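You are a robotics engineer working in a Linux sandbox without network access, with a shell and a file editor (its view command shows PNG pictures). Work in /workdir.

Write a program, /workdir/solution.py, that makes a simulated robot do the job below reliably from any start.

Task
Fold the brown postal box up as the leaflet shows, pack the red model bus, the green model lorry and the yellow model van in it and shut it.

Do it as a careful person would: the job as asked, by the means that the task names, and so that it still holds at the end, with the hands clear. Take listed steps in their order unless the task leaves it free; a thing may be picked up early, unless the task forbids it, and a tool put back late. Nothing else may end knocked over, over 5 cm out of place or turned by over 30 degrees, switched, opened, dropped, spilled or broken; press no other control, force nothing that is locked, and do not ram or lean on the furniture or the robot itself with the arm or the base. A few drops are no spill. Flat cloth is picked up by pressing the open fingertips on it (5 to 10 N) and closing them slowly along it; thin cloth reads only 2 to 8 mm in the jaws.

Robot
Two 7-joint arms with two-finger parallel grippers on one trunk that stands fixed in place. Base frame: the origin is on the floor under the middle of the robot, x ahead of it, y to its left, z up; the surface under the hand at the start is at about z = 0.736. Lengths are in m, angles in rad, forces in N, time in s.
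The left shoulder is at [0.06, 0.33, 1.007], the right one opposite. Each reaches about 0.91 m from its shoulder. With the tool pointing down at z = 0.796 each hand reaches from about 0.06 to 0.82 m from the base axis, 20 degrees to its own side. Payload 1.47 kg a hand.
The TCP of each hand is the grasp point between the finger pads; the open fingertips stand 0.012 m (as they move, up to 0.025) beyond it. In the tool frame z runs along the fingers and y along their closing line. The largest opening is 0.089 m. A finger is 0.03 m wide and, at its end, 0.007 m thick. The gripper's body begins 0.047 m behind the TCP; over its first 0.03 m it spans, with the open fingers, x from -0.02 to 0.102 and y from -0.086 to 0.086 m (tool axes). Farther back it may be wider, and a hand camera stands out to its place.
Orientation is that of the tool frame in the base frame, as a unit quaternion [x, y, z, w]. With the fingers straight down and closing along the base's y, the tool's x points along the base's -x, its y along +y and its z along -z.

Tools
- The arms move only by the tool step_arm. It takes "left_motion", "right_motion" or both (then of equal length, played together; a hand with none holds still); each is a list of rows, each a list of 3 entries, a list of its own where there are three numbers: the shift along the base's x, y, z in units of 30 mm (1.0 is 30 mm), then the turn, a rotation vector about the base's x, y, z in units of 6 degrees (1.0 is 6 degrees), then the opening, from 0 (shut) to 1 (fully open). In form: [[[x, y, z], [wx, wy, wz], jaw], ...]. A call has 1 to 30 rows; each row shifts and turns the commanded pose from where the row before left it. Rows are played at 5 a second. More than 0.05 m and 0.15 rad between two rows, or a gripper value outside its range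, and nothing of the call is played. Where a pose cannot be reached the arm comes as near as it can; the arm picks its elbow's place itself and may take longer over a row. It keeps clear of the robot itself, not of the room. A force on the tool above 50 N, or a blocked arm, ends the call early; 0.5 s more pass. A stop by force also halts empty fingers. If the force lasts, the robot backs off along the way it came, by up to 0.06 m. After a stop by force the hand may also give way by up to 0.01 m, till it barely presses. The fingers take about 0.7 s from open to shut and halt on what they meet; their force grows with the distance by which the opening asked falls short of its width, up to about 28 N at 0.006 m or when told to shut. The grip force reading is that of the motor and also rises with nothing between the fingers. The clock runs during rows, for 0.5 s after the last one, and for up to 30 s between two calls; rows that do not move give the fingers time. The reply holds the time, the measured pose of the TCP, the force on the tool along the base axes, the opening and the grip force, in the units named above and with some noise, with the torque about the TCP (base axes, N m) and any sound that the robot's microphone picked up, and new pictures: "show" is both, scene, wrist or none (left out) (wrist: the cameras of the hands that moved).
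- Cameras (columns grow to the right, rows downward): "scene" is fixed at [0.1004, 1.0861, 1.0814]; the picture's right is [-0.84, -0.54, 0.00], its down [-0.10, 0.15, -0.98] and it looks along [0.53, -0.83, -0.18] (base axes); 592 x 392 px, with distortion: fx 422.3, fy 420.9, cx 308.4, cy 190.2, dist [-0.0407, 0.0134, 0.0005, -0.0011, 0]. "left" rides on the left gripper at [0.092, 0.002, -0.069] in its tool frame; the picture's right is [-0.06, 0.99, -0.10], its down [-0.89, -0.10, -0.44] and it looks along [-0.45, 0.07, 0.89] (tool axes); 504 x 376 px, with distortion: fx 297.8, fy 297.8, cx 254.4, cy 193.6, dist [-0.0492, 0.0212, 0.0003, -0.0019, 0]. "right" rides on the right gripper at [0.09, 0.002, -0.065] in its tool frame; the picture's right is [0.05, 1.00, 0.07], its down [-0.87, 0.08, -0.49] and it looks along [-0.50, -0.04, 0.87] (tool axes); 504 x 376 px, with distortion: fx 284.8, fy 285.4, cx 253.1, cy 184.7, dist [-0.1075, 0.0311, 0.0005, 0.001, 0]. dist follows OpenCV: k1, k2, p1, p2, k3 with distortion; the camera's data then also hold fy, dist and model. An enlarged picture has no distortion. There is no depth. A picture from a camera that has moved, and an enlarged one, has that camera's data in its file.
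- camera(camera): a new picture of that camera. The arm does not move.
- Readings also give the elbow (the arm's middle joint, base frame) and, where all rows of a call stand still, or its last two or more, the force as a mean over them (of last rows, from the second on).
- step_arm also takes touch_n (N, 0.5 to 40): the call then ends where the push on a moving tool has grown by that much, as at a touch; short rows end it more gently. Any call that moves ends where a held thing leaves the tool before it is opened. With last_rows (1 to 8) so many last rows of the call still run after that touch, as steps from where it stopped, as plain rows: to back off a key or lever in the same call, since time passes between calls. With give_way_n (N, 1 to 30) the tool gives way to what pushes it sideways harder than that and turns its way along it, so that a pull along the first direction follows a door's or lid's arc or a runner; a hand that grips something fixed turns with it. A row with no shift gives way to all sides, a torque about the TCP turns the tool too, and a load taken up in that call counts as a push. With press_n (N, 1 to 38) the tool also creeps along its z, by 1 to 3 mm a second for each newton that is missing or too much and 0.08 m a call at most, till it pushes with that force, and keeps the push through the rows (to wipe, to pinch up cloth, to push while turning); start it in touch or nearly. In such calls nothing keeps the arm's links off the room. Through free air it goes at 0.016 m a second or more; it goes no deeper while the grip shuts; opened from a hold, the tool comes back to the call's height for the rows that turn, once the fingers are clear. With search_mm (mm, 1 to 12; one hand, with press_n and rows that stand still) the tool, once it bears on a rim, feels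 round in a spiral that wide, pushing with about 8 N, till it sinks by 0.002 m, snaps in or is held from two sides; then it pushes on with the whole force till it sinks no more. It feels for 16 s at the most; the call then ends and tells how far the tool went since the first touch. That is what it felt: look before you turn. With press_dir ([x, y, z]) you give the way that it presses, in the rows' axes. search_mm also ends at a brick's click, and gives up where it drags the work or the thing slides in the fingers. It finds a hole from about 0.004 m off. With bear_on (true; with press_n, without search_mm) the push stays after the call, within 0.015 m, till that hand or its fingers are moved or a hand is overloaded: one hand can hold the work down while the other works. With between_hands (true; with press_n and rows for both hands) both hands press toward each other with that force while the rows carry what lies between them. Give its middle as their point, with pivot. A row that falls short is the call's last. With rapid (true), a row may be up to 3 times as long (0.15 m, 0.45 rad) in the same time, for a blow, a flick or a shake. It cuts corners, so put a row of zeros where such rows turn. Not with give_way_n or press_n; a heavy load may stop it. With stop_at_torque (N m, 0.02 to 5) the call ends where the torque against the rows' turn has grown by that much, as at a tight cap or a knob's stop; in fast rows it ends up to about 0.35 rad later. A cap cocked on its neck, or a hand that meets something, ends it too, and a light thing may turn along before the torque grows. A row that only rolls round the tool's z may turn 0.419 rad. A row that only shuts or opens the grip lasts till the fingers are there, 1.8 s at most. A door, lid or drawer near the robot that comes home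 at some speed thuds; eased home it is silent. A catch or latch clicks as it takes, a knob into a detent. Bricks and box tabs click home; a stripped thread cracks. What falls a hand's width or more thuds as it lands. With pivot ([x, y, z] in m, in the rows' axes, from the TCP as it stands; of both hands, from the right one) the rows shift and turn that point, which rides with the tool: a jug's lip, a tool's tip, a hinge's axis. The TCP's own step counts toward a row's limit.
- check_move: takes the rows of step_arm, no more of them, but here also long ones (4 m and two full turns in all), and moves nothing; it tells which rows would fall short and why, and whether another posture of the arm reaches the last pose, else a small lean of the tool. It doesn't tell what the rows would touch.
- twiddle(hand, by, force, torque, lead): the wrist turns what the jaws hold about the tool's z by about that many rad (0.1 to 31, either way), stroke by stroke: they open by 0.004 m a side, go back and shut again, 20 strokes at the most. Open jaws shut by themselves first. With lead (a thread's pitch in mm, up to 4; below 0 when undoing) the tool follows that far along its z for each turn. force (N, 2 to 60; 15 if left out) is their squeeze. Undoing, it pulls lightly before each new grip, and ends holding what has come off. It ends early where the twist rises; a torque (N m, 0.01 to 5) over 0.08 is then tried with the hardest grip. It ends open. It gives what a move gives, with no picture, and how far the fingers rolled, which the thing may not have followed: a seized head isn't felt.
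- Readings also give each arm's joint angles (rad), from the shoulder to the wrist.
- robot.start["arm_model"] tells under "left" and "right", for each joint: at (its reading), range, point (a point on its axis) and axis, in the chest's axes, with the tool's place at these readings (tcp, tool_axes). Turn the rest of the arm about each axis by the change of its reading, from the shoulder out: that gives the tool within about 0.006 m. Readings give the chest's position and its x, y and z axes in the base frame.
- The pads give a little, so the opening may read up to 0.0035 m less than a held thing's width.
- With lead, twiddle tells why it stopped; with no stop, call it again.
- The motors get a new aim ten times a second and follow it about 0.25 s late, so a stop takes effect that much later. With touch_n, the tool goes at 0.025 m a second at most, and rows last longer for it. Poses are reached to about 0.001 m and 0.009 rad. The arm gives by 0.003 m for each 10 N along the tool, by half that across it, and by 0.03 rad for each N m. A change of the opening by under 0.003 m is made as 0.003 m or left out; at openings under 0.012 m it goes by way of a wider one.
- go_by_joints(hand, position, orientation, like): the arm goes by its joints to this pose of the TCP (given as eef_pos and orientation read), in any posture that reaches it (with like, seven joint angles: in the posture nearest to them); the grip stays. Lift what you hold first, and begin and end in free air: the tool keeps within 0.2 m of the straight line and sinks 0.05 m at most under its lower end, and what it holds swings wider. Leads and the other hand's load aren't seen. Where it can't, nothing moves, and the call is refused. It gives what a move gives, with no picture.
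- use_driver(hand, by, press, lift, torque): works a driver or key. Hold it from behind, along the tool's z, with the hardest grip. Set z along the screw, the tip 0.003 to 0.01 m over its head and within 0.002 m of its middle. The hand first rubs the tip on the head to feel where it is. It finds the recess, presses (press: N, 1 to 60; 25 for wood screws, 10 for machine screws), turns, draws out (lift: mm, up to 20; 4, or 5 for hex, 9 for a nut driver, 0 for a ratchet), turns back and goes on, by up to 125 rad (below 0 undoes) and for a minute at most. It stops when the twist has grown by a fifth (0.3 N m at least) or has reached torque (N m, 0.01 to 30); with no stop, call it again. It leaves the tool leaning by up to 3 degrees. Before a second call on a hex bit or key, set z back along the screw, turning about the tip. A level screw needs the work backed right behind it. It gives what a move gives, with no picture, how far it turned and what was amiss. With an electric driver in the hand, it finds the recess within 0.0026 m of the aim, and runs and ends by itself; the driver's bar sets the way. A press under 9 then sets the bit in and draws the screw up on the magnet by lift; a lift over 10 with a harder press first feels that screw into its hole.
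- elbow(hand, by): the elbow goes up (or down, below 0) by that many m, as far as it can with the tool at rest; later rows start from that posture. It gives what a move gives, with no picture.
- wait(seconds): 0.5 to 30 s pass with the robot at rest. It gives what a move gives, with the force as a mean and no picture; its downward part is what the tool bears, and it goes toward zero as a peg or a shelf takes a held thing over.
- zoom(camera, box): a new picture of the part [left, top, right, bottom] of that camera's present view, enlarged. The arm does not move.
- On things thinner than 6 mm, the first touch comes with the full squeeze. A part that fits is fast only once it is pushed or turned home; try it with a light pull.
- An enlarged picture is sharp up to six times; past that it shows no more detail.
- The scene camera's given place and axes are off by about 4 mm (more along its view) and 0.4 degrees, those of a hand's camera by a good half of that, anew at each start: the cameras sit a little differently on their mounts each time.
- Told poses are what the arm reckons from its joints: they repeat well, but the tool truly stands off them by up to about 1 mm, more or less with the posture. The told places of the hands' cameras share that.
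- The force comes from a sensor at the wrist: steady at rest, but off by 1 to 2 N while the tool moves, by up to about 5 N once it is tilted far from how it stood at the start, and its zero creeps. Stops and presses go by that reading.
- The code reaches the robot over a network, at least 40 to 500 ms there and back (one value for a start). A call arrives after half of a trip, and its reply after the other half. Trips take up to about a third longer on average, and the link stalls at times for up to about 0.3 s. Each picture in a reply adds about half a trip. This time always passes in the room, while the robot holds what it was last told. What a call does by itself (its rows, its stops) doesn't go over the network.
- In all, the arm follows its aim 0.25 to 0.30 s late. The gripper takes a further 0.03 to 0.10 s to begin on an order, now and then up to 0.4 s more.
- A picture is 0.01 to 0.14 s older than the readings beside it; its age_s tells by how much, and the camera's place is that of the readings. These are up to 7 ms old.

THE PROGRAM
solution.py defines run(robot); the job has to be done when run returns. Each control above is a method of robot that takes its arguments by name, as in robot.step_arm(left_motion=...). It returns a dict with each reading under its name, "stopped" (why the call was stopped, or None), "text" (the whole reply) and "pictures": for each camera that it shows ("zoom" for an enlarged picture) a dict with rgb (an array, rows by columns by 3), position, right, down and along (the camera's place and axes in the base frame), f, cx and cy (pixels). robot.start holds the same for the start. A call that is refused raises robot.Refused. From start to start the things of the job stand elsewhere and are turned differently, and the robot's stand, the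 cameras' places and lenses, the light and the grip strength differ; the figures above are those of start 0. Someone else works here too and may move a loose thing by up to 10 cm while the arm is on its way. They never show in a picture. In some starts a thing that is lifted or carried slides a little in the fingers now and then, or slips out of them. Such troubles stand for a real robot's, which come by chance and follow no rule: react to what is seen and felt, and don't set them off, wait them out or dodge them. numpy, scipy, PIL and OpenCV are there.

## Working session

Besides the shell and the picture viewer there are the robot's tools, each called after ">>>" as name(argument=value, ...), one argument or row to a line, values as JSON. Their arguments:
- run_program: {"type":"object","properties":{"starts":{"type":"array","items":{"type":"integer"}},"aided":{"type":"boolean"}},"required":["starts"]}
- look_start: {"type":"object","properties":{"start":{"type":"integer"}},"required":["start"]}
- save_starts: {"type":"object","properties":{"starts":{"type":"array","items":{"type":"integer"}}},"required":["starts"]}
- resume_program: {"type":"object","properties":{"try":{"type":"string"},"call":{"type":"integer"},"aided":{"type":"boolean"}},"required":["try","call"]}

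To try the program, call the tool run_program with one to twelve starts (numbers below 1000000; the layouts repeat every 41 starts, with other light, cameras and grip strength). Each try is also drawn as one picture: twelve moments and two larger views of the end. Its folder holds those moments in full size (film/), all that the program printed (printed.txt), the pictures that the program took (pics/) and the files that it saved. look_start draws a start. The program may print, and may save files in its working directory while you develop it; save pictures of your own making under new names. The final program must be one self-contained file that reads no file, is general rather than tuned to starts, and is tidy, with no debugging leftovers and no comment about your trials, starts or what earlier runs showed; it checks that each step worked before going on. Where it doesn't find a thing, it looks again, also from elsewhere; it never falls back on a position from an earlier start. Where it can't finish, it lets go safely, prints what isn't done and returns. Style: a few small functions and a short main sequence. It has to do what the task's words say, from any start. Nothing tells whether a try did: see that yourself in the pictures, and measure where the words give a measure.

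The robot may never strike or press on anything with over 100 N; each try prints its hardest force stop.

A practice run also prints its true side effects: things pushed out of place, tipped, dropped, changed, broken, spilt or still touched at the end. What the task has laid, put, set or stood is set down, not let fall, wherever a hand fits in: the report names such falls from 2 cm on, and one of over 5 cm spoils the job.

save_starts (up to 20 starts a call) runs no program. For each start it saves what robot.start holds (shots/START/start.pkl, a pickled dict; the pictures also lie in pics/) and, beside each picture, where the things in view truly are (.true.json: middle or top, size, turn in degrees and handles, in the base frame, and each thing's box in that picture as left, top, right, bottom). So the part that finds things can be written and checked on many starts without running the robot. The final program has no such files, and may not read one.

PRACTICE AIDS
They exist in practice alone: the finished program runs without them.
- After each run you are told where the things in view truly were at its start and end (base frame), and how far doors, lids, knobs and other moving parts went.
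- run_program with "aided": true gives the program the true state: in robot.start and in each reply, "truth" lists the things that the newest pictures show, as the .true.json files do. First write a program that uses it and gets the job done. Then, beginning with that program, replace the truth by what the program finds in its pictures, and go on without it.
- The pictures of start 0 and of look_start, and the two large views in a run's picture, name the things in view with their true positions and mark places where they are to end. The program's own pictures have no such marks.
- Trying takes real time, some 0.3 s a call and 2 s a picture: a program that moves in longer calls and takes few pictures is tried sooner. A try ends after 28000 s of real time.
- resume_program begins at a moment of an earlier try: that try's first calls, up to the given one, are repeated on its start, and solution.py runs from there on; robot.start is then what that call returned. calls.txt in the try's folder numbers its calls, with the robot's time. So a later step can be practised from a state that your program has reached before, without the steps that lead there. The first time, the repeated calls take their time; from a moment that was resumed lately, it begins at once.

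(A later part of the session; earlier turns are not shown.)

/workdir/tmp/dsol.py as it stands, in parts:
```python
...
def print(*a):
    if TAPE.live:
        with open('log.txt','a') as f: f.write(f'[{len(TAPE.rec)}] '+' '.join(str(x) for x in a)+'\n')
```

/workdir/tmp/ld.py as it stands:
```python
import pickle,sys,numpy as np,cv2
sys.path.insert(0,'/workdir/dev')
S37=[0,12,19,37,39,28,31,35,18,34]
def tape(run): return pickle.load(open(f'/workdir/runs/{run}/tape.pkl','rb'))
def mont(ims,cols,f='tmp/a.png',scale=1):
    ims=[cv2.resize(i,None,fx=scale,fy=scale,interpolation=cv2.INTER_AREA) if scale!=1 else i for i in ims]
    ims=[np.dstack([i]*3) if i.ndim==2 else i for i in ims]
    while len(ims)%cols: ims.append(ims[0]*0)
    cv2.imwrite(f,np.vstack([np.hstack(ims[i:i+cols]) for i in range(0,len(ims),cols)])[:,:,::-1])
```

```bash
cd /workdir && cat src/g_look.py src/h_fold.py; cat mk2; cat dev/hook.py; cat tmp/rs.py
```

```text
# ---------------------------------------------------------------- finding the box and making room

def place_of(box):
    return np.array([box['x'], box['y'], box['yaw']])


def parked(hand):
    return np.array([*{'left': (360, 460), 'right': (290, -170)}[hand], 1000, 180 * SIDE[hand], 0, 0, FULL_GAP])


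def draw_in(arms, hand, view):
    """Brings a hand to its first view. From far out it keeps high and near the robot, clear of the furniture."""
    (x, y), high = arms.aim[hand][:2], no_lower(arms.aim[hand], 1040)
    if SIDE[hand] * (y - view[1]) > 130:
        with suppress(TooFar):
            arms.go(hand, high, shifted(high, (320 - x, 0)), shifted(high, (320 - x, view[1] - y)))
    arms.untwist(hand, view)


def survey(arms):
    """Looks all round, finds the flat blank, feels its height, calibrates the cameras on it and maps the table."""
    for y in (50, 100, 150):
        views = [{hand: [np.array([430 + 70 * cos_sin(yaw)[0], y + 185 * s, 1015, yaw * s, 0, 0, FULL_GAP])] * 2
                  for hand, s in SIDE.items()} for yaw in (0, 90, 180, 270)]
        pictures = []
        for hand in sorted(SIDE, key=lambda hand: SIDE[hand] * arms.aim[hand][1]):
            draw_in(arms, hand, views[0][hand][0])
        for view in views:
            arms.move(view)
            pictures += arms.pictures()
        box = Box(dict.fromkeys(PANELS, 0), x=480, y=100, z=740, yaw=0)
        search_box(box, pictures, range(-180, 180, 4))
        if fit_box(box, arms.mounts, pictures, dict(x=20, y=20, z=20, yaw=5)) < .3:
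            continue
        arms.hop(box.clear_height(), {'left': box.pose([0, 0, 20], 180 - box['yaw']), 'right': parked('right')})
        arms.go('left', box.pose([0, 0, 20], 180 - box['yaw']))
        require(not arms.go('left', shifted(arms.aim['left'], z=-36), step=2, touch_n=3), 'the table is not felt')
        box['z'] = arms.measured('left')[2] - 3
        arms.go('left', shifted(arms.aim['left'], z=100), parked('left'))
        if fit_box(box, arms.mounts, pictures, dict(x=20, y=20, yaw=5), mount_play=True) > .8:
            return box, map_table(box, pictures)
    raise Failed('the flat box is not found')


def look(arms, box, angles={}):
    """Measures the box from above, and searches for it if it was moved."""
    for aside in (0, 60, -60):
        x, y = np.clip(box.point([40, 0, 0])[:2], (420, -30), (520, 150)) + (aside / 2, aside)
        view = {hand: np.array([x, y + 120 * s, box['z'] + 240, 270 * s, 0, 0, FULL_GAP]) for hand, s in SIDE.items()}
        attempt(Arms.hop, arms, box.clear_height(), view)
        attempt(Arms.mind_elbow, arms, 'left')
        pictures = arms.pictures()
        for search in (False, True):
            guess = Box(box, **angles)
            if search:
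                search_box(guess, pictures, box['yaw'] + np.arange(-72, 73, 4))
            if measure(guess, arms.mounts, pictures, angles) > .7:
                return box.update(guess)
    raise Failed('the box is not found')


def approach(arms, box, goals):
    """Takes the hands over the box and, if it is still in its place, down to their goals."""
    arms.hop(box.clear_height(), goals)
    guess = Box(box)
    agreed = fit_box(guess, arms.mounts, arms.pictures(), dict(x=2, y=2, yaw=.7), trust=.5)
    require(agreed > .3 and abs(place_of(guess) - place_of(box)).max() < 10, 'the box has been moved')
    arms.move({hand: [goal] for hand, goal in goals.items()})


def slide_blank(arms, box, to, turn):
    """Presses shut fingers on the flat blank and takes its middle toward a point; two hands can also turn it."""
    middle = box.point([*MIDDLE, 0])[:2]
    sides = SIDE
    if turning_overreach(np.array([middle, to])).max() > 0:
        sides, turn = {min(SIDE, key=lambda hand: overreach(hand, np.array([middle, to]))): 0}, 0
    ways = {hand: [] for hand in sides}
    for hand, share in product(sides, np.linspace(0, 1.15, 7)):  # The card lags behind the fingers.
        xy = middle + share * (to - middle) + turned((0, 100 * sides[hand]), (share - .575) * 1.2 * turn)
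        ways[hand].append(np.array([*xy, box['z'] + 4 - 10 * give(hand, xy), 270 * SIDE[hand], 0, 6 * sides[hand], 0]))
    approach(arms, box, {hand: shifted(ways[hand][0], z=16) if hand in ways else parked(hand) for hand in SIDE})
    arms.move({hand: [way[0]] * 2 for hand, way in ways.items()}, step=7)
    for hand, way in ways.items():
        way[:] = [shifted(pose, z=(arms.force(hand)[2] - 10) * give(hand, pose[:2])) for pose in way]
    arms.move({hand: [way[0], *way, way[-1], shifted(way[-1], z=20)] for hand, way in ways.items()}, step=7)


def place_blank(arms, box, table):
    """Slides the flat blank to where both hands reach it and nothing is in their way."""
    goal = best_place(table, SIDES, place_of(box))
    spot = turning_spot(table, place_of(box), goal)
    for _ in range(18):
        if strain(table, SIDES, place_of(box)) < strain(table, SIDES, goal) + 7:
            break
        turn = goal[2] - box['yaw']
        if abs(turn) < 12:
            attempt(slide_blank, arms, box, placed(goal, [MIDDLE])[0], turn)
        else:
            arrived = np.linalg.norm(box.point([*MIDDLE, 0])[:2] - spot) < 40
            attempt(slide_blank, arms, box, spot, np.clip(turn, -48, 48) * arrived)
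        look(arms, box)
    require(strain(table, SIDES, place_of(box)) < 40, 'the blank does not slide to where it can be folded')


def on_handle(frame, tilt, lean=0):
    """The grip on the left side wall of a tray that is rocked back by that much."""
    x, z = turned((HANDLE[0] - 71.5, 34), tilt)
    return frame.pose([71.5 + x, HANDLE[1], z], 180, (lean, 0))


def take_by_side(arms, box, way):
    start, end = with_gap(way[0], 36), with_gap(way[-1], 36)
    approach(arms, box, {'left': start, 'right': parked('right')})
    arms.go('left', way[0], way[0], *way, way[-1], end, end, step=10)


def drag_tray(arms, box, places):
    take_by_side(arms, box, [on_handle(Frame(x=x, y=y, z=box['z'], yaw=yaw), box['floor']) for x, y, yaw in places])
    box['x'], box['y'], box['yaw'] = places[-1]


def place_tray(arms, box, table, stage):
    """Takes the tray by a side wall to a place that suits the stage."""
    goal = best_place(table, stage, place_of(box))
    for _ in range(4):
        if strain(table, stage, place_of(box)) < max(strain(table, stage, goal) + 7, 1):
            return
        attempt(drag_tray, arms, box, clear_way(table, stage, place_of(box), goal))
        look(arms, box)


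def make_room(arms, box, table, stage):
    if box['left side'] < 70:
        place_blank(arms, box, table)
    elif box['lid'] < 20:
        place_tray(arms, box, table, stage)


# ---------------------------------------------------------------- folding

class Crease:
    """Poses for a hand that closes across a panel's crease, at the given place along it."""

    def __init__(self, box, panel, along):
        hinge = np.array(PANELS[panel][1], float)
        self.box, self.panel, self.out = box, panel, np.sign(hinge)
        self.point = np.where(hinge, hinge, along)
        self.hand, self.yaw = 'right' if hinge[1] < 0 else 'left', 180 * self.out[1] or 270

    def at(self, out, z, lean=6, gap=44):
        """The outer fingertip stands that far outside the crease, and the hand leans outward."""
        return self.box.pose([*(self.point + self.out * out), z], self.yaw, self.out * lean, gap, self.out)

    def holder(self):
        """The other hand's way to where it holds the card down. On the raised lid, that rocks the box back."""
        box, (x, y) = self.box, self.out
        raised = box['back wall'] and PANELS[self.panel][0] == 'lid'
        if x < 0:
            return [box.pose([33, -20, 18], -215, (16.4, -11.5), 40)]
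        if x and not raised:
            return [box.pose([-30, -5, 18], -15, (-8, -10))]
        along, s, tilt = .95 * self.point[0] - 75 * x, -y or -1, raised * (box['back wall'] + box['floor'])
        return [box.pose([38 + (along - 38) * cos, 34 * s, 18 + (along - 38) * sin], 270 * s, (0, 16 * s), 60)
                for cos, sin in map(cos_sin, [*np.arange(tilt, 5, -5), 0])]


def set_about(arms, crease, start):
    """Brings the working hand to its start while the other pins the card, braced against its push."""
    box, hand, way = crease.box, OTHER[crease.hand], crease.holder()
    above, touch = shifted(start, z=2 * (way[0] - way[-1])[2]), shifted(way[-1], z=-11)
    approach(arms, box, {crease.hand: above, hand: way[0]})
    pinned = shifted(touch, (SHOULDER[hand] - touch[:2]) / 90, -26 * give(hand, touch[:2]))
    arms.go(hand, *way[1:], touch, pinned, step=5)
    if len(way) > 1:
        arms.go(crease.hand, start)
    for _ in range(2):
        arms.press(hand, 28, .6 * (arms.force(hand)[:2] + turned(4 * crease.out, box['yaw'])))


def prise_up(arms, crease, length):
    """Presses a fingertip against the flat panel's edge and lifts it far enough that it stays ajar."""
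    hand, depth = crease.hand, 9
    arms.aim_here(hand)
    arms.go(hand, *(crease.at(length + out, z) for out, z in ((7, 1), (2, 1), (2, -1), (2, -1), (-depth, -1))), step=4)
    for _ in range(2):
        missing = 12 - arms.force(hand) @ [*turned(crease.out, crease.box['yaw']), -.4]
        if missing > 1.5:
            depth += min(missing, 4)
            arms.go(hand, crease.at(length - depth, -1), step=3)
    arc = [crease.at((length - depth) * c + s, 1 + (length - 4) * s - c) for c, s in map(cos_sin, range(5, 56, 5))]
    arms.go(hand, *arc, step=7)
    arms.go(hand, crease.at(length + 4, .7 * length, 12), crease.at(length + 4, 2, 12), step=10)


def overfold(arms, crease, length, angle):
    """Pushes a panel of that length round its crease to the angle, holds it there and lets it spring back."""
    def arc(turn):
        # An end panel hangs on panels that aren't held, so the hand leans inward to keep those down.
        middle = 16 if crease.out[1] else -10
        lean = np.interp(turn, [30, 60, 95, 150], [12, middle, middle, 28])
        below, gap = np.interp(turn, [100, 140], [19, 10]), np.interp(turn, [60, 130], [44, 24])
        (c, s), (down_c, down_s) = cos_sin(turn), cos_sin(max(turn, 90 - lean))
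        return crease.at(length * c - below * down_c + 1.5 * s, 2 + length * s - below * down_s - c, lean, gap)

    now = crease.box[crease.panel]
    set_about(arms, crease, crease.at(length * cos_sin(now)[0] + 9, 15))
    if now < 14:
        prise_up(arms, crease, length)
    way = map(arc, np.linspace(max(now - 10, 28), angle, 20))
    require(arms.go(crease.hand, *way, step=7, touch_n=35), f'the {crease.panel} jams')
    arms.wait(5)
    arms.go(crease.hand, arc(125), crease.at(0, length - 10, 15, 30), crease.at(30, length - 5, 6, 60), step=10)


def fold_side(arms, box, hand):
    overfold(arms, Crease(box, f'{hand} side', 0), 50.5, 158)


def fold_ears(arms, box, hand):
    """Sweeps each ear inward by its lower tip, so that its side stays upright, and pinches it against that side."""
    def finger(end, x, y, gap, lean=0, pad=-1):
        return box.pose([end * x, s * y, 8.5], s * 180, (0, s * lean), gap, (0, s * pad))

    s = SIDE[hand]
    sweep = ((134, 100, 0, 10), (132, 78, 0, 10), (121, 56, 0, 10),
             (103, 45, 62), (84, 44, 62), (70, 47, 62), (57, 54, 62))
    set_about(arms, Crease(box, f'{hand} side', 0), shifted(finger(-1, 120, 138, 0, 10), z=65))
    for end in (-1, 1):
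        arms.hop(box['z'] + 75, {hand: finger(end, 120, 138, 0, 10)})
        arms.aim_here(hand)
        arms.go(hand, finger(end, 120, 138, 0, 10))
        arms.go(hand, *(finger(end, *pose) for pose in sweep), *[finger(end, 46, 88, 17, pad=1)] * 2, step=9)
        arms.go(hand, finger(end, 90, 112, 88, pad=1), step=12)


def fold_inner_wall(arms, box):
    overfold(arms, Crease(box, 'inner wall', -10), 47.5, 155)


def carry_up(arms, crease, length, lean):
    """Grips the upright panel that stands that far from the crease, and takes it round a quarter turn."""
    def carried(turn):
        (c, s), (lean_c, lean_s) = cos_sin(turn), cos_sin(lean * turn / 90)
        return crease.at(length * c - 23 * lean_s, 1.5 + 23 * lean_c + (length - .5) * s, -lean * turn / 90, 0)

    set_about(arms, crease, crease.at(length + 30, 22, 6, 60))
    arms.go('left', carried(0), carried(0), step=8)
    require(arms.grips('left'), f'there is no grip to raise the {crease.panel} by')
    arms.go('left', *map(carried, np.linspace(5, 89, 16)), step=20)


def raise_front_wall(arms, box):
    crease = Crease(box, 'front wall', 10)
    carry_up(arms, crease, 57, 18)
    arms.go('left', crease.at(10, 80, -10, 50), crease.at(50, 70, 10, 80), step=12)


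def lock_inner_wall(arms, box):
    """Rolls the inner wall down over the ears and pinches it home while the other hand presses from above."""
    crease, top = Crease(box, 'front wall', 38), box.pose([-66, -55, 58], -180, (0, -20))
    set_about(arms, crease, crease.at(53, 36, 20, 80))
    arms.clicks = 0
    roll = ((32, 38, 22, 80), (16, 47, 30, 80), (3.5, 51, 38, 80), (3, 51, 38, 48),
            (2.5, 48, 12, 44), (2.5, 37, 2, 42), (2.5, 27, 2, 36))
    arms.go('left', *(crease.at(*pose) for pose in roll), step=7)
    arms.go('left', crease.at(2, 21, 2, 24), *[crease.at(1.5, 16, 0, 12)] * 2, step=4)
    for _ in range(3):
        arms.hop(box['z'] + 85, {'right': top})
        arms.go('right', top, step=6)
        arms.press('right', 12, rows=6)
        arms.go('left', *[crease.at(-3.5, 13, 0, 0)] * 2, step=4)
        arms.press('right', 35, rows=10)
        arms.go('left', *[crease.at(18, 16, 0, 50)] * 4, step=8)
        if arms.clicks >= 2:
            return
    raise Failed('the tabs do not click home')


def lift_flap(arms, box):
    overfold(arms, Crease(box, 'flap', 0), 42.3, 140)


def raise_back_wall(arms, box):
    crease = Crease(box, 'back wall', 0)
    carry_up(arms, crease, 184.2, 5)
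    arms.wait(4)
    arms.go('left', crease.at(50, 205, 0, 60), crease.at(60, 240, 0, 60), step=12)


def fold_wing(arms, box, hand):
    overfold(arms, Crease(box, f'{hand} wing', 205), 42.5, 168)


def fold_flap(arms, box):
    overfold(arms, Crease(box, 'flap', 25), 42.3, 118)


def lower_tray(arms, box):
    """Rocks the box forward from its lid onto its floor."""
    take_by_side(arms, box, [on_handle(box, tilt, -tilt - 11) for tilt in np.linspace(box['floor'], 0, 12)])


#!/bin/bash
# usage: [X=dev/exp.py] mk2 final | mk2 REPAIR(0/1) [run call]
cd /workdir; cat src/*.py $X > solution.py
if [ "$1" != final ]; then
echo "REPAIR=$1" >> solution.py
if [ -n "$2" ]; then echo "RESUME=('$2',$3)" >> solution.py; else echo "RESUME=None" >> solution.py; fi
cat dev/hook.py >> solution.py; fi; python3 -c "import solution"

# ===== development hook: logs truth, optionally repairs vision by it
PB = 'brown postal box'
SH={'floor':'FLR','left side':'LS','right side':'RS','left front ear':'LFE','right front ear':'RFE','left back ear':'LBE','right back ear':'RBE','front wall':'FW','wall top':'WT','inner wall':'IW','back wall':'BW','lid':'LID','flap':'FL','left wing':'LW','right wing':'RW'}
TN={'flap':'lid flap','left wing':'left lid wing','right wing':'right lid wing'}
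def things_of(rec):
    T = {}
    for r in rec[-2:] if rec[-1][0] == 'camera' else rec[-1:]:
        T.update({t['name']: t for t in r[2].get('truth', [])})
    return T
def truebox(T):
    M={'':(0,0),' back wall':(71.5,0),' front wall':(-71.5,0),' left side':(0,86.5),' right side':(0,-86.5)}
    out = {k: T[PB+' '+TN.get(k,k)]['now'] for k in SH if PB+' '+TN.get(k,k) in T}
    a=np.array([M[k] for k in M if PB+k in T]); b=np.array([T[PB+k].get('pivot',T[PB+k]['centre'])[:2] for k in M if PB+k in T])*1000
    tipped = PB in T and PB+' back wall' in T and T[PB].get('tilt', 0) > 15
    if tipped: a = a * [np.cos(np.radians(out['back wall'])), 1] + [71.5 * (1 - np.cos(np.radians(out['back wall']))), 0]
    out['floor'] = -out['back wall'] if tipped else 0
    if len(a) > 1:
        A=a-a.mean(0);B=b-b.mean(0); th=np.degrees(np.arctan2((A[:,0]*B[:,1]-A[:,1]*B[:,0]).sum(),(A*B).sum()))
        c=b.mean(0)-turned(a.mean(0),th); out.update(x=c[0],y=c[1],yaw=th)
    if PB in T: out['z']=T[PB]['centre'][2]*1000-1.5
    return out
def versus(box, tag, keys=()):
    t = truebox(things_of(TAPE.rec)); o = tag
    if 'x' in t:
        e = [*turned([box['x']-t['x'], box['y']-t['y']], -t['yaw']), (box['yaw']-t['yaw']+180)%360-180]
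        o += f" at {t['x']:.0f},{t['y']:.0f},{t['yaw']:.0f} e {e[0]:.1f},{e[1]:.1f},{e[2]:.1f}"
    else: e = [0, 0, 0]; o += f" seen {box['x']:.0f},{box['y']:.0f},{box['yaw']:.0f}"
    o += ''.join(f" {SH[k]} {box[k]:.0f}/{t.get(k, np.nan):.0f}" for k in SH if abs(box[k]-t.get(k,box[k])) > 7 or (k in keys and 'ear' not in k))
    if REPAIR and max(map(abs, e)) > 3: box.update({k: t[k] for k in ('x','y','yaw')}); o += ' REPAIRED'
    print(o); return t
Q = []
_ci = Crease.__init__
def _ci2(self, box, panel, *a): _ci(self, box, panel, *a); self.panel = panel
Crease.__init__ = _ci2
def wrap(name, after=None, before=None):
    f = globals()[name]
    def g(*a, **k):
        if before: before(*a, **k)
        r = f(*a, **k)
        if after: after(r, *a, **k)
        return r
    globals()[name] = g
def mark(kind):
    def m(arms, box, *p, **k): Q.clear(); TAPE.marks.append([kind, dict(box), p, dict(arms.mounts), len(TAPE.rec)])
    return m
wrap('fit_box', lambda r, *a, **k: Q.append(r))
wrap('approach', lambda r, arms, box, *a: Q[-1] < .6 and versus(box, f'  glance {Q[-1]:.2f}'), lambda arms, box, g: mark('glance')(arms, box))
_look = look
def look(arms, box, *p, **k):
    mark('look')(arms, box, *p); r = None
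    try: r = _look(arms, box, *p, **k)
    except Failed as e:
        print('LOOK FAILED', e)
        if not REPAIR: raise
        box.update({k: v for k, v in truebox(things_of(TAPE.rec)).items() if k != 'z'})
    versus(box, f'look {max(Q+[0]):.2f}x{len(Q)}', p[0] if p else ()); return r
def _sv(r, arms):
    t = truebox({t['name']: t for c in TAPE.rec for t in c[2].get('truth', [])})
    print(f"survey {Q[-1]:.2f} dz {r[0]['z']-t.get('z',np.nan):.1f} edge {r[1].edge[0]} at", place_of(r[0]).round()); TAPE.table = (r[1].edge, r[1].room)
wrap('survey', _sv)
wrap('best_place', lambda r, table, stage, now: print('goal', r.round(), 'strain', strain(table, stage, now).round(), strain(table, stage, r).round()))
wrap('slide_blank', None, lambda arms, box, to, turn: print('  slide', (to - box.point([59,0,0])[:2]).round(), round(turn)))
wrap('prise_up', lambda r, *a: (lambda v: v < 16 and print('  ajar', v))(truebox(things_of(TAPE.rec)).get(a[1].panel, 99)))

wrap('set_down', lambda r, arms, box, n: print('  set', n, [(box_local(box, t), t['tilt']) for k, t in things_of(TAPE.rec).items() if k.endswith(n)]))
def box_local(box, t): c = np.array(t['centre']) * 1000 - box.point([0, 0, 0]); return np.round([*turned(c[:2], -box['yaw']), c[2], (t['yaw'] - box['yaw'] + 90) % 180 - 90]).tolist()
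import pickle, traceback, builtins
class Tape:
    def __init__(s, robot, resume=None):
        s.robot = robot; s.Refused = robot.Refused; s.rec = []; s.old = []; s.start = robot.start; s.marks = []; s.table = None
        if resume:
            s.start, rec = pickle.load(open(f'/workdir/runs/{resume[0]}/tape.pkl', 'rb')); s.old = rec[:resume[1]]
    @property
    def live(s): return len(s.rec) >= len(s.old)
    def __getattr__(s, name):
        def call(**kw):
            if len(s.rec) < len(s.old):
                n, k, r = s.old[len(s.rec)]
                assert n == name, (len(s.rec), n, name)
                for m in ('left_motion', 'right_motion'):
                    if m in k or m in kw:
                        a = np.array([[*x[0], *x[1], x[2]] for x in k[m]]); c = np.array([[*x[0], *x[1], x[2]] for x in kw[m]])
                        assert abs(a[:, :6].sum(0) - c[:, :6].sum(0)).max() < .03, ('tape differs at call', len(s.rec) + 1)
            else:
                r = getattr(s.robot, name)(**kw)
            r['where'] = '>'.join(f.name for f in traceback.extract_stack() if f.name in WHERE)
            s.rec.append((name, kw, r))
            for l in r['text'].split('\n'):
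                if name != 'camera' and not l.startswith(('clock','left_','right_','chest','left joints','right joints')) and 'changed by as' not in l and 'left the tool' not in l and 'stops so far' not in l: print('   !', r['where'], l[:260])
            return r
        return call
WHERE = {k for k, v in list(globals().items()) if callable(v)} - {'run', 'g', 'call'}
_run = run
def run(robot):
    global TAPE
    TAPE = t = Tape(robot, RESUME)
    try:
        _run(t)
    except Failed as e:
        t.old = []; print('FAILED', e, t.rec[-1][2]['where'])
    except Exception:
        t.old = []; print(traceback.format_exc()[-1200:])
    print('end', [c[2]['clock'] for c in t.rec if 'clock' in c[2]][-1], {SH.get(k, k): round(v) for k, v in truebox(things_of(t.rec)).items()})
    pickle.dump((t.start, t.rec), open('tape.pkl', 'wb')); pickle.dump((t.marks, t.table), open('marks.pkl', 'wb'))
def print(*a):
    if TAPE.live:
        with open('log.txt','a') as f: f.write(f'[{len(TAPE.rec)}] '+' '.join(str(x) for x in a)+'\n')
import sys,glob,cv2,numpy as np
P=sorted(glob.glob(f'/workdir/runs/{sys.argv[1]}/pics/*_right.png'))[int(sys.argv[2]):int(sys.argv[3])]
T=[]
for p in P:
    t=cv2.resize(cv2.imread(p),(266,198),interpolation=cv2.INTER_AREA); cv2.putText(t,p.split('/')[-1][:3],(4,16),0,.55,(0,255,255),2); T.append(t)
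while len(T)%5: T.append(T[0]*0)
cv2.imwrite('/workdir/tmp/a.png',np.vstack([np.hstack(T[i:i+5]) for i in range(0,len(T),5)]))
```

```bash
cd /workdir && python3 tmp/rs.py 065_start4135 -35 1000 && tail -90 runs/065_start4135/calls.txt | cut -c1-150 | grep -v camera
```

```text
424 924.8 s step_arm
426 927.0 s step_arm
427 933.8 s step_arm
428 938.4 s step_arm
429 940.7 s step_arm
430 941.9 s step_arm
432 943.6 s step_arm
434 947.9 s step_arm
435 948.7 s step_arm
436 951.6 s step_arm
437 952.7 s step_arm
438 955.9 s step_arm
439 959.1 s step_arm
440 961.7 s step_arm
441 968.3 s step_arm
444 976.3 s step_arm
445 977.6 s go_by_joints
447 985.4 s step_arm
448 986.6 s step_arm
449 988.2 s go_by_joints
450 994.9 s step_arm
451 999.3 s step_arm
452 1001.6 s step_arm
453 1003.0 s step_arm
455 1004.5 s step_arm
457 1007.0 s step_arm
459 1009.3 s step_arm
460 1010.6 s step_arm
462 1012.1 s step_arm
464 1014.6 s step_arm
466 1016.6 s step_arm
467 1017.6 s step_arm
468 1024.4 s step_arm
469 1029.1 s step_arm
472 1036.2 s step_arm
474 1038.8 s step_arm
476 1040.7 s step_arm
478 1047.9 s step_arm
479 1049.3 s go_by_joints
480 1055.9 s step_arm
481 1060.4 s step_arm
482 1062.6 s step_arm
483 1063.9 s step_arm
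485 1065.4 s step_arm
487 1068.7 s step_arm
489 1071.7 s step_arm
490 1073.0 s step_arm
492 1074.5 s step_arm
494 1077.0 s step_arm
496 1081.5 s step_arm
497 1082.4 s step_arm
498 1089.8 s step_arm
499 1095.2 s step_arm
500 1098.1 s step_arm
501 1101.3 s step_arm
502 1103.8 s step_arm
503 1109.6 s step_arm
506 1114.3 s step_arm
509 1119.2 s step_arm
510 1120.5 s go_by_joints
513 1124.7 s step_arm
```

View /workdir/tmp/a.png

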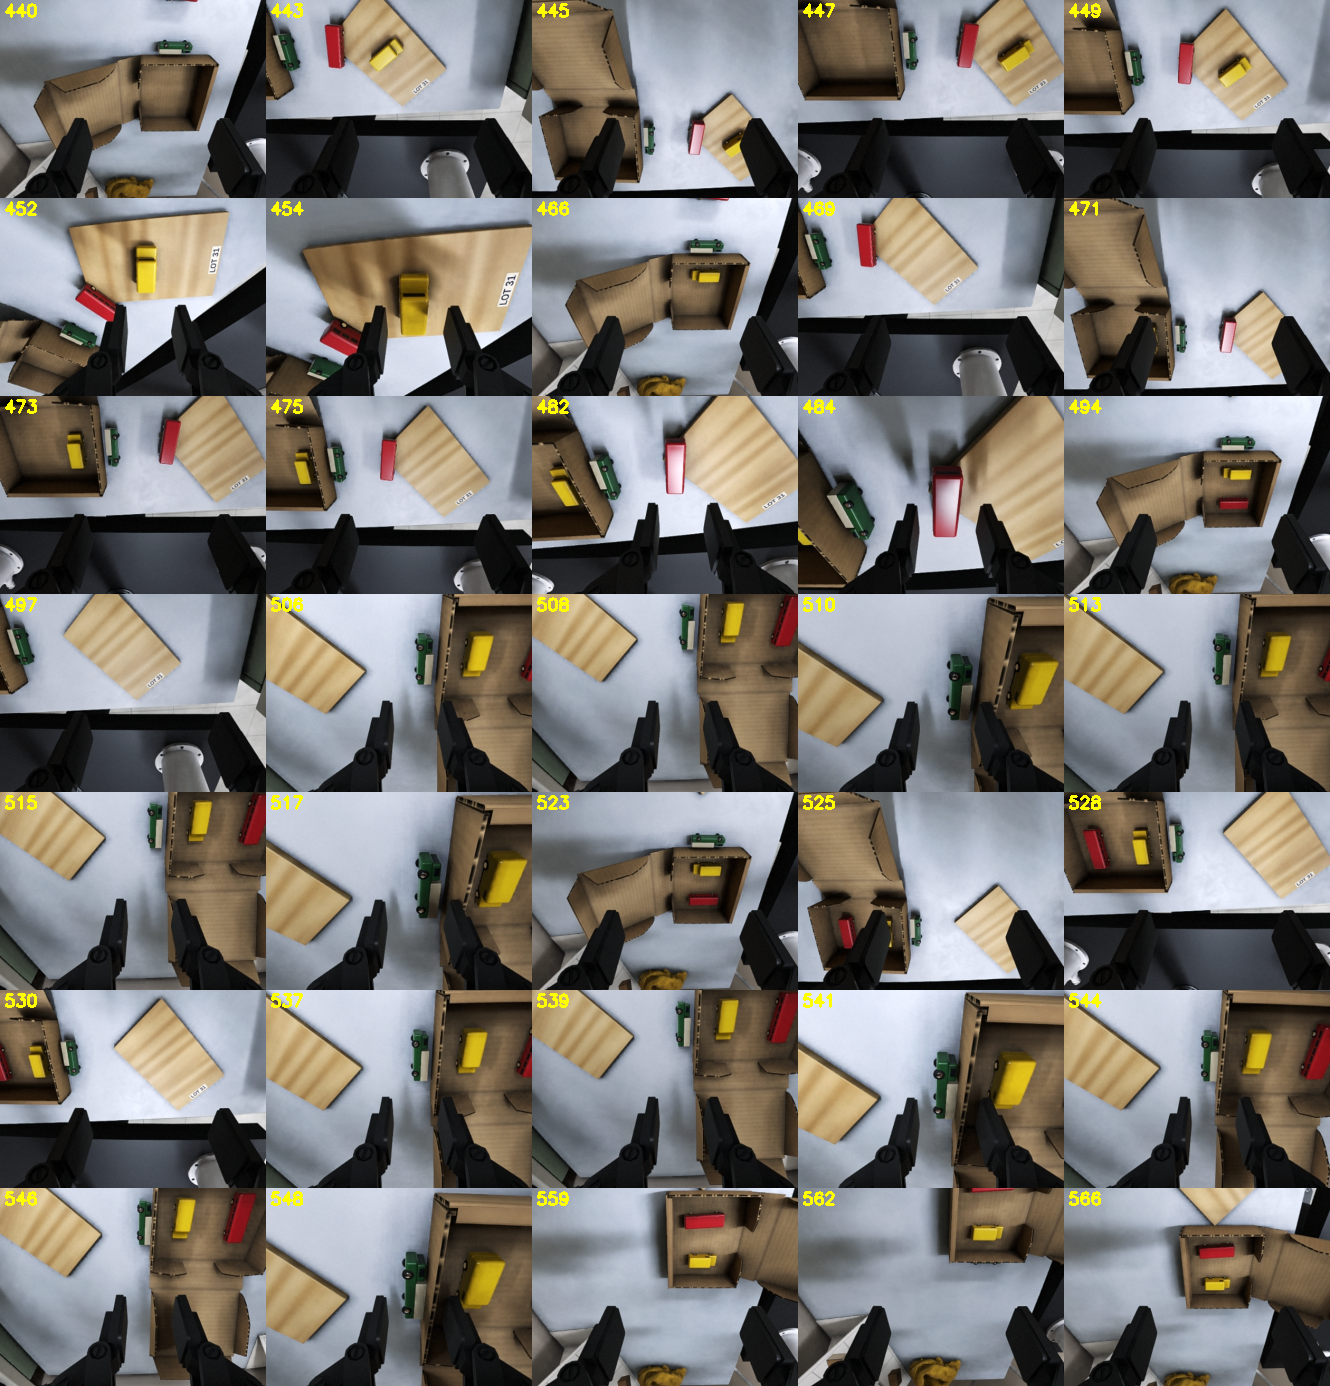

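```bash
cd /workdir && cat dev/slip.py; cat sm lg2; cat tmp/ed.py; cat runs/065_start4129/printed.txt runs/065_start4140/printed.txt; ls runs | tail -70 | tr '\n' ' '; grep -l "push_clear" runs/*/log.txt | head
```

```text
# ===== development only: lets a carried model fall, to exercise the recovery
_set_down, BUDGET = set_down, [2]
def set_down(arms, box, name):
    rng = np.random.default_rng(int(arms.last['clock'] * 10))
    if BUDGET[0] and rng.random() < .75 and arms.grips('right'):
        BUDGET[0] -= 1
        way = arms.in_steps({'right': [box.pose([2, -170, 74], -180, gap=14), box.pose([2, MODELS[name][2], 74], -180, gap=14)]}, 20)[:, 0]
        way = way[:rng.integers(1, len(way) + 1)]
        arms.go('right', *way, step=20)
        here = arms.aim['right']; tilt = here + [0, 0, 6, 0, *turned((rng.uniform(0, 30), 0), here[3] + rng.choice([0, 180, 60, -60])), 0]
        tilt[5] = abs(tilt[5])
        arms.go('right', tilt, with_gap(tilt, 45), with_gap(tilt, 45), with_gap(tilt, 45), shifted(here, z=20))
        arms.pictures(['right'])
        print('  DROP', name, [(box_local(box, t), t['tilt']) for k, t in things_of(TAPE.rec).items() if k.endswith(name)])
    _set_down(arms, box, name)
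#!/usr/bin/env python3
import sys,glob,re,time
for d in sorted(glob.glob(f'/workdir/runs/{sys.argv[1]}_start*'),key=lambda d:int(d.split('start')[1])):
    L=open(d+'/log.txt').read().split('\n'); o=[]; info=[]
    for l in L:
        m=re.search(r'look ([\d.]+)x(\d+) at \S+ e (\S+)',l)
        if m:
            e=max(abs(float(v)) for v in m[3].split(','))
            if float(m[1])<.78 or e>2.5: o.append(l)
            info+=[f'{k}{v}' for k,v in re.findall(r' (LS|RS|IW|LW|RW|FL|LID) -?\d+/(-?\d+)',l) if f'{k}{v}' not in info]
        elif 'ajar' in l: info.append('aj'+l.split()[-1][:2])
        elif 'slide' in l and '!' not in l: info.append('s')
        elif 'goal' in l:
            if float(l.split()[-1])>5: o.append(l)
        elif ' set ' in l:
            m=re.search(r'\[\(\[(.*?)\], (\S+?)\)',l); info.append(l.split()[2][0]+(':'+','.join(str(int(float(v))) for v in m[1].split(','))+('T'+m[2])*(m[2]!='0') if m else '?'))
        elif '] survey' in l:
            if float(l.split()[2])<.95 or abs(float(l.split()[4]))>1: o.append(l)
        elif 'glance' in l:
            if float(l.split()[2])<.4: o.append(l)
        elif l.endswith('lock_inner_wall heard: click, click'): pass
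        elif ' end ' in l: info.append(l.split('{')[0])
        elif l: o.append(l)
    print('==',d.split('start')[1],' '.join(info))
    for l in o[:int(sys.argv[2]) if len(sys.argv)>2 else 8]: print('  ',re.sub(r'\(the readings.*?stop\)|; the commanded pose.*|fold_box>|work>|attempt>|, approached as far as the arm can','',l)[:190])
print(time.ctime())
#!/bin/bash
# lg2 run [skip-regex]
for d in runs/$1_start*; do echo == $d; grep -v "${2:-^$}" $d/log.txt | cut -c1-${W:-190}; done; date
def sub(p,a,b):
    p=f'/workdir/src/{p}.py' if '/' not in p else p
    s=open(p).read(); assert s.count(a)==1,(p,a,s.count(a)); open(p,'w').write(s.replace(a,b))
def cut(p,a,b,new):
    p=f'/workdir/src/{p}.py' if '/' not in p else p
    s=open(p).read(); i=s.index(a); j=s.index(b,i) if b else len(s); open(p,'w').write(s[:i]+new+s[j:])
A step was broken off: stopped in row 18 (right hand): the arm was blocked (forearm on something outside); the commanded pose is now the measured one.
A step was broken off: stopped in row 2 (right hand): the force on the tool passed its limit at 50 N (the readings are from after the stop); the commanded pose is now the measured one.
056_start101 056_start104 056_start123 056_start152 056_start42 056_start43 056_start52 056_start53 056_start65 056_start76 056_start85 058_start152 059_start152 060_start2 060_start33 060_start39 060_start4 060_start53 061_start104 061_start152 061_start43 061_start71 062_start2009 062_start2010 062_start2011 062_start2012 062_start2014 062_start2016 062_start2021 062_start2028 062_start2031 062_start2040 062_start2041 062_start40 063_start3038 063_start3040 063_start3042 063_start3043 063_start3044 063_start3047 063_start3048 063_start3049 063_start3050 063_start3051 063_start3054 063_start3055 064_start3057 064_start3059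 064_start3060 064_start3061 064_start3062 064_start3064 064_start3067 064_start3068 064_start3070 064_start3071 064_start3072 064_start3073 065_start4100 065_start4101 065_start4103 065_start4111 065_start4112 065_start4118 065_start4119 065_start4124 065_start4127 065_start4129 065_start4135 065_start4140 
```

```bash
cd /workdir && cat tmp/j.py tmp/fk.py tmp/rp.py; grep -h "in the way beside" -r runs/*/log.txt runs/*/printed.txt -H | cut -c1-140
```

```text
import sys; sys.path[:0]=['/workdir','/workdir/tmp']
from ld import *
st,rec=tape(sys.argv[1]); h=sys.argv[4] if len(sys.argv)>4 else 'right'
for i in range(int(sys.argv[2]),int(sys.argv[3])+1):
    n,k,r=rec[i-1]
    if n=='camera' or not (h+'_motion' in k or k.get('hand')==h): continue
    print(i,n[:5],r['where'].split('>')[-1][:8],np.round(np.array(r[h+'_eef_pos'])*1000),np.round(np.array(r[h+'_elbow'])*1000),np.round(r[h+'_joint angles'],2),[l[:150] for l in r['text'].split('\n') if not l.startswith(('clock','left_','right_','chest','left joints','right joints'))])
import sys,glob,pickle,warnings; sys.path[:0]=['/workdir','/workdir/tmp']; warnings.simplefilter('ignore')
from ld import *
exec(''.join(open(f).read() for f in sorted(glob.glob('/workdir/src/*.py'))))
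def fk(st,h,q):
    m=st['arm_model'][h]; p=np.array(m['tcp']); R=np.array(m['tool_axes']).T
    for i in range(6,-1,-1):
        r=Rotation.from_rotvec(np.array(m['axis'][i])*(q[i]-m['at'][i])); c=np.array(m['point'][i])
        p=r.apply(p-c)+c; R=r.as_matrix()@R
    return (p+st['chest position'])*1000,R
def ik(st,h,pose,like):
    P=pose[:3]-finger_reach(pose); A=tool_axes(pose)
    def f(q):
        p,R=fk(st,h,q); return np.r_[p-P,300*Rotation.from_matrix(R@A.T).as_rotvec(),2*(q-like)]
    return least_squares(f,like).x
def plain(hand,pose):
    x, y = pose[:2] - SHOULDER[hand]; swing = -SIDE[hand] * np.arctan2(y, x)
    return np.array([swing, -.1, 0, 2, 0, 1.3, swing + np.radians(SIDE[hand] * pose[3] - 180)])
import sys,glob,json,cv2,numpy as np; sys.path.insert(0,'/workdir')
import solution as S
def pic(p):
    d=json.load(open(p[:-4]+'.json')); d['rgb']=cv2.imread(p)[...,::-1]; return S.Picture('left' if 'left' in p else 'right',d)
def files(run): return [p for p in sorted(glob.glob(f'/workdir/runs/{run}/pics/*.png')) if 'scene' not in p and '/000_' not in p]
def calib(run,z):
    P=[pic(p) for p in files(run)[:8]]
    box=S.Box(dict.fromkeys(S.PANELS,0),x=480,y=100,z=740,yaw=0); m={h:np.zeros(6) for h in S.SIDE}
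    S.search_box(box,P,range(-180,180,4)); S.fit_box(box,m,P,dict(x=20,y=20,z=20,yaw=5)); box['z']=z
    q=S.fit_box(box,m,P,dict(x=20,y=20,yaw=5),mount_play=True); return box,m,q
def draw(box,m,P):
    out=[]
    for p in P:
        im=np.ascontiguousarray(cv2.resize(p.data['rgb'][...,::-1],None,fx=1.5,fy=1.5))
        for f in box.faces(p.eye): cv2.polylines(im,[np.round(p.project(f,m[p.hand])*1.5).astype(np.int32)],True,(0,255,0),1)
        out.append(im)
    return np.hstack(out)
runs/046_start11/log.txt:[328] A step was broken off: something is in the way beside the bus.
runs/046_start11/log.txt:[339] A step was broken off: something is in the way beside the bus.
runs/046_start11/log.txt:[350] A step was broken off: something is in the way beside the bus.
runs/046_start11/log.txt:[361] A step was broken off: something is in the way beside the bus.
runs/046_start11/log.txt:[372] A step was broken off: something is in the way beside the bus.
runs/046_start11/log.txt:[383] A step was broken off: something is in the way beside the bus.
runs/046_start11/log.txt:[394] A step was broken off: something is in the way beside the bus.
runs/046_start11/log.txt:[413] A step was broken off: something is in the way beside the bus.
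runs/046_start11/log.txt:[424] A step was broken off: something is in the way beside the bus.
runs/046_start11/log.txt:[435] A step was broken off: something is in the way beside the bus.
runs/047_start21/log.txt:[289] A step was broken off: something is in the way beside the van.
runs/049_start32/log.txt:[313] A step was broken off: something is in the way beside the lorry.
runs/049_start32/log.txt:[325] A step was broken off: something is in the way beside the bus.
runs/049_start32/log.txt:[339] A step was broken off: something is in the way beside the lorry.
runs/049_start32/log.txt:[354] A step was broken off: something is in the way beside the bus.
runs/049_start32/log.txt:[368] A step was broken off: something is in the way beside the lorry.
runs/049_start32/log.txt:[385] A step was broken off: something is in the way beside the bus.
runs/049_start32/log.txt:[399] A step was broken off: something is in the way beside the lorry.
runs/049_start32/log.txt:[414] A step was broken off: something is in the way beside the bus.
runs/049_start32/log.txt:[470] A step was broken off: something is in the way beside the bus.
runs/049_start34/log.txt:[384] A step was broken off: something is in the way beside the van.
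runs/051_start93/log.txt:[396] A step was broken off: something is in the way beside the lorry.
runs/051_start93/log.txt:[419] A step was broken off: something is in the way beside the lorry.
runs/053_start41/log.txt:[427] A step was broken off: something is in the way beside the bus.
runs/053_start41/log.txt:[448] A step was broken off: something is in the way beside the bus.
runs/053_start59/log.txt:[398] A step was broken off: something is in the way beside the van.
runs/056_start104/log.txt:[377] A step was broken off: something is in the way beside the bus.
runs/056_start123/log.txt:[327] A step was broken off: something is in the way beside the van.
runs/056_start152/log.txt:[328] A step was broken off: something is in the way beside the bus.
runs/056_start152/log.txt:[342] A step was broken off: something is in the way beside the van.
runs/056_start152/log.txt:[387] A step was broken off: something is in the way beside the bus.
runs/056_start152/log.txt:[406] A step was broken off: something is in the way beside the van.
runs/056_start152/log.txt:[423] A step was broken off: something is in the way beside the bus.
runs/061_start71/log.txt:[55] A step was broken off: something is in the way beside the lorry.
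runs/064_start3068/printed.txt:A step was broken off: something is in the way beside the lorry.
runs/065_start4135/printed.txt:A step was broken off: something is in the way beside the lorry.
```

```bash
cd /workdir; cat > tmp/seq.py <<'E'
import sys,re
L=[l.split() for l in open(f'/workdir/runs/{sys.argv[1]}/calls.txt') if l[0].isdigit()]
o='';t0=0
for l in L:
    k=l[3]; t=float(l[1])
    if k=='camera':
        if not o.endswith('] '): o+=f'\n[{l[0]} {t:.0f}] '
    else: o+={'step_arm':'','go_by_joints':'J','wait':'W'}[k]+f'{t-t0:.0f} '
    t0=t
print(o)
E
python3 tmp/seq.py 065_start4129 | head -60; python3 tmp/seq.py 065_start4140 | head -50; head -3 runs/065_start4140/calls.txt
```

```text
J2 J3 1 
[4 6] 4 
[7 11] 4 
[10 16] 4 
[13 20] 10 2 3 4 11 J3 
[21 54] 2 2 4 3 J1 J2 
[29 70] 6 
[32 77] 2 2 2 2 3 3 2 6 W6 2 2 1 6 
[47 116] 8 
[50 124] 2 2 2 2 3 2 3 2 6 W6 2 2 1 5 
[66 165] 8 
[69 174] 2 2 2 2 2 2 6 2 3 2 6 2 2 2 6 
[86 216] 8 
[89 224] 2 2 2 2 2 2 6 2 3 2 6 2 2 1 5 
[106 264] 8 J2 
[110 275] 2 6 7 J2 
[116 292] 6 J2 
[120 301] 2 2 2 2 4 3 2 6 W6 2 2 1 5 J2 
[136 342] 6 
[139 349] 2 2 2 2 2 4 3 2 1 5 J2 
[152 377] 6 
[155 384] 3 3 2 2 7 2 2 1 3 J2 2 2 2 3 3 2 5 J2 J2 
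[176 434] 9 
[179 444] 2 6 6 
[184 458] 8 4 J2 
[189 473] 2 2 2 2 3 3 2 5 W6 2 2 7 5 J2 
[205 518] 8 4 J2 
[210 533] 2 2 2 2 2 4 W5 2 2 7 4 
[223 567] 8 
[226 576] 2 6 2 2 2 3 1 3 2 5 W6 2 2 1 6 
[243 623] 7 
[246 630] 3 2 2 2 3 1 2 3 3 5 2 6 
[260 664] 8 J2 
[264 676] 2 6 2 2 2 5 W6 2 2 1 6 
[277 714] 6 
[280 721] 2 3 2 2 5 W6 3 2 1 4 
[292 751] 9 J2 
[296 762] 2 6 6 J2 
[302 780] 6 J2 
[306 788] 2 6 6 J2 
[312 805] 8 J2 
[316 816] 2 6 6 J2 
[322 834] 6 J2 
[326 842] 5 2 
[329 850] 2 
[331 852] 2 2 
[334 856] 2 
[336 859] 4 1 4 4 4 3 3 7 
[345 889] 8 
[348 897] 6 2 
[351 905] 2 
[353 908] 3 2 
[356 912] 2 
[358 915] 4 1 3 4 3 4 3 6 
[367 943] 7 J1 
[371 953] 4 J2 2 
[375 961] 2 
[377 963] 5 1 3 3 3 4 3 6 J1 
[387 991] 7 
[390 1000] 2 2 2 4 2 2 J2 2 2 3 2 5 W6 2 3 5 
J2 J2 1 
[4 5] 3 
[7 9] 3 
[10 13] 3 
[13 17] 11 J1 1 3 4 9 J2 
[22 49] 3 2 4 3 J1 J2 
[30 63] 7 
[33 71] 2 2 1 1 3 3 2 5 W6 2 1 1 6 
[48 107] 7 
[51 114] 2 2 1 1 3 2 3 2 5 W6 2 2 1 5 
[67 151] 8 
[70 159] 2 2 1 1 1 1 6 2 3 1 6 2 1 1 6 
[87 195] 7 
[90 203] 2 2 1 1 1 1 6 2 3 1 6 2 1 1 5 
[107 238] 8 J2 
[111 248] 2 6 6 J2 
[117 264] 5 
[120 269] 2 2 1 1 4 3 2 6 W6 2 2 1 5 J4 
[136 309] 6 
[139 316] 2 2 1 1 2 4 2 2 1 4 J3 
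[152 341] 6 
[155 347] 2 2 1 1 6 2 2 1 3 J2 3 2 1 3 1 2 5 J2 J3 
[176 390] 7 
[179 397] 2 2 1 1 6 2 1 2 3 J2 2 2 1 3 2 2 5 J2 J3 
[200 441] 8 J2 
[204 451] 1 6 5 J2 J2 
[211 467] 8 4 J1 
[216 480] 2 2 1 1 3 3 2 5 W6 3 2 8 4 
[231 522] 8 4 J1 
[236 535] 2 2 1 1 2 4 W5 2 3 7 4 J1 
[250 569] 7 J1 
[254 578] 2 6 6 J2 
[260 594] 5 
[263 599] 2 6 2 1 1 3 1 3 2 5 W6 2 2 1 6 
[280 642] 8 J2 
[284 652] 3 2 1 1 3 1 3 2 5 W6 2 1 1 6 J2 
[301 692] 6 
[304 698] 2 2 1 1 5 W6 2 2 1 4 
[316 725] 8 J2 
[320 735] 2 5 6 J2 
[326 750] 7 
[329 758] 2 6 6 
[334 773] 6 
[337 779] 2 J1 1 
[341 784] 2 
[343 786] 2 
[345 789] 4 1 3 2 3 3 3 7 
[354 815] 8 J1 
[358 824] 2 1 
[361 828] 2 
1 1.8 s go_by_joints
2 4.2 s go_by_joints
3 5.3 s step_arm
```

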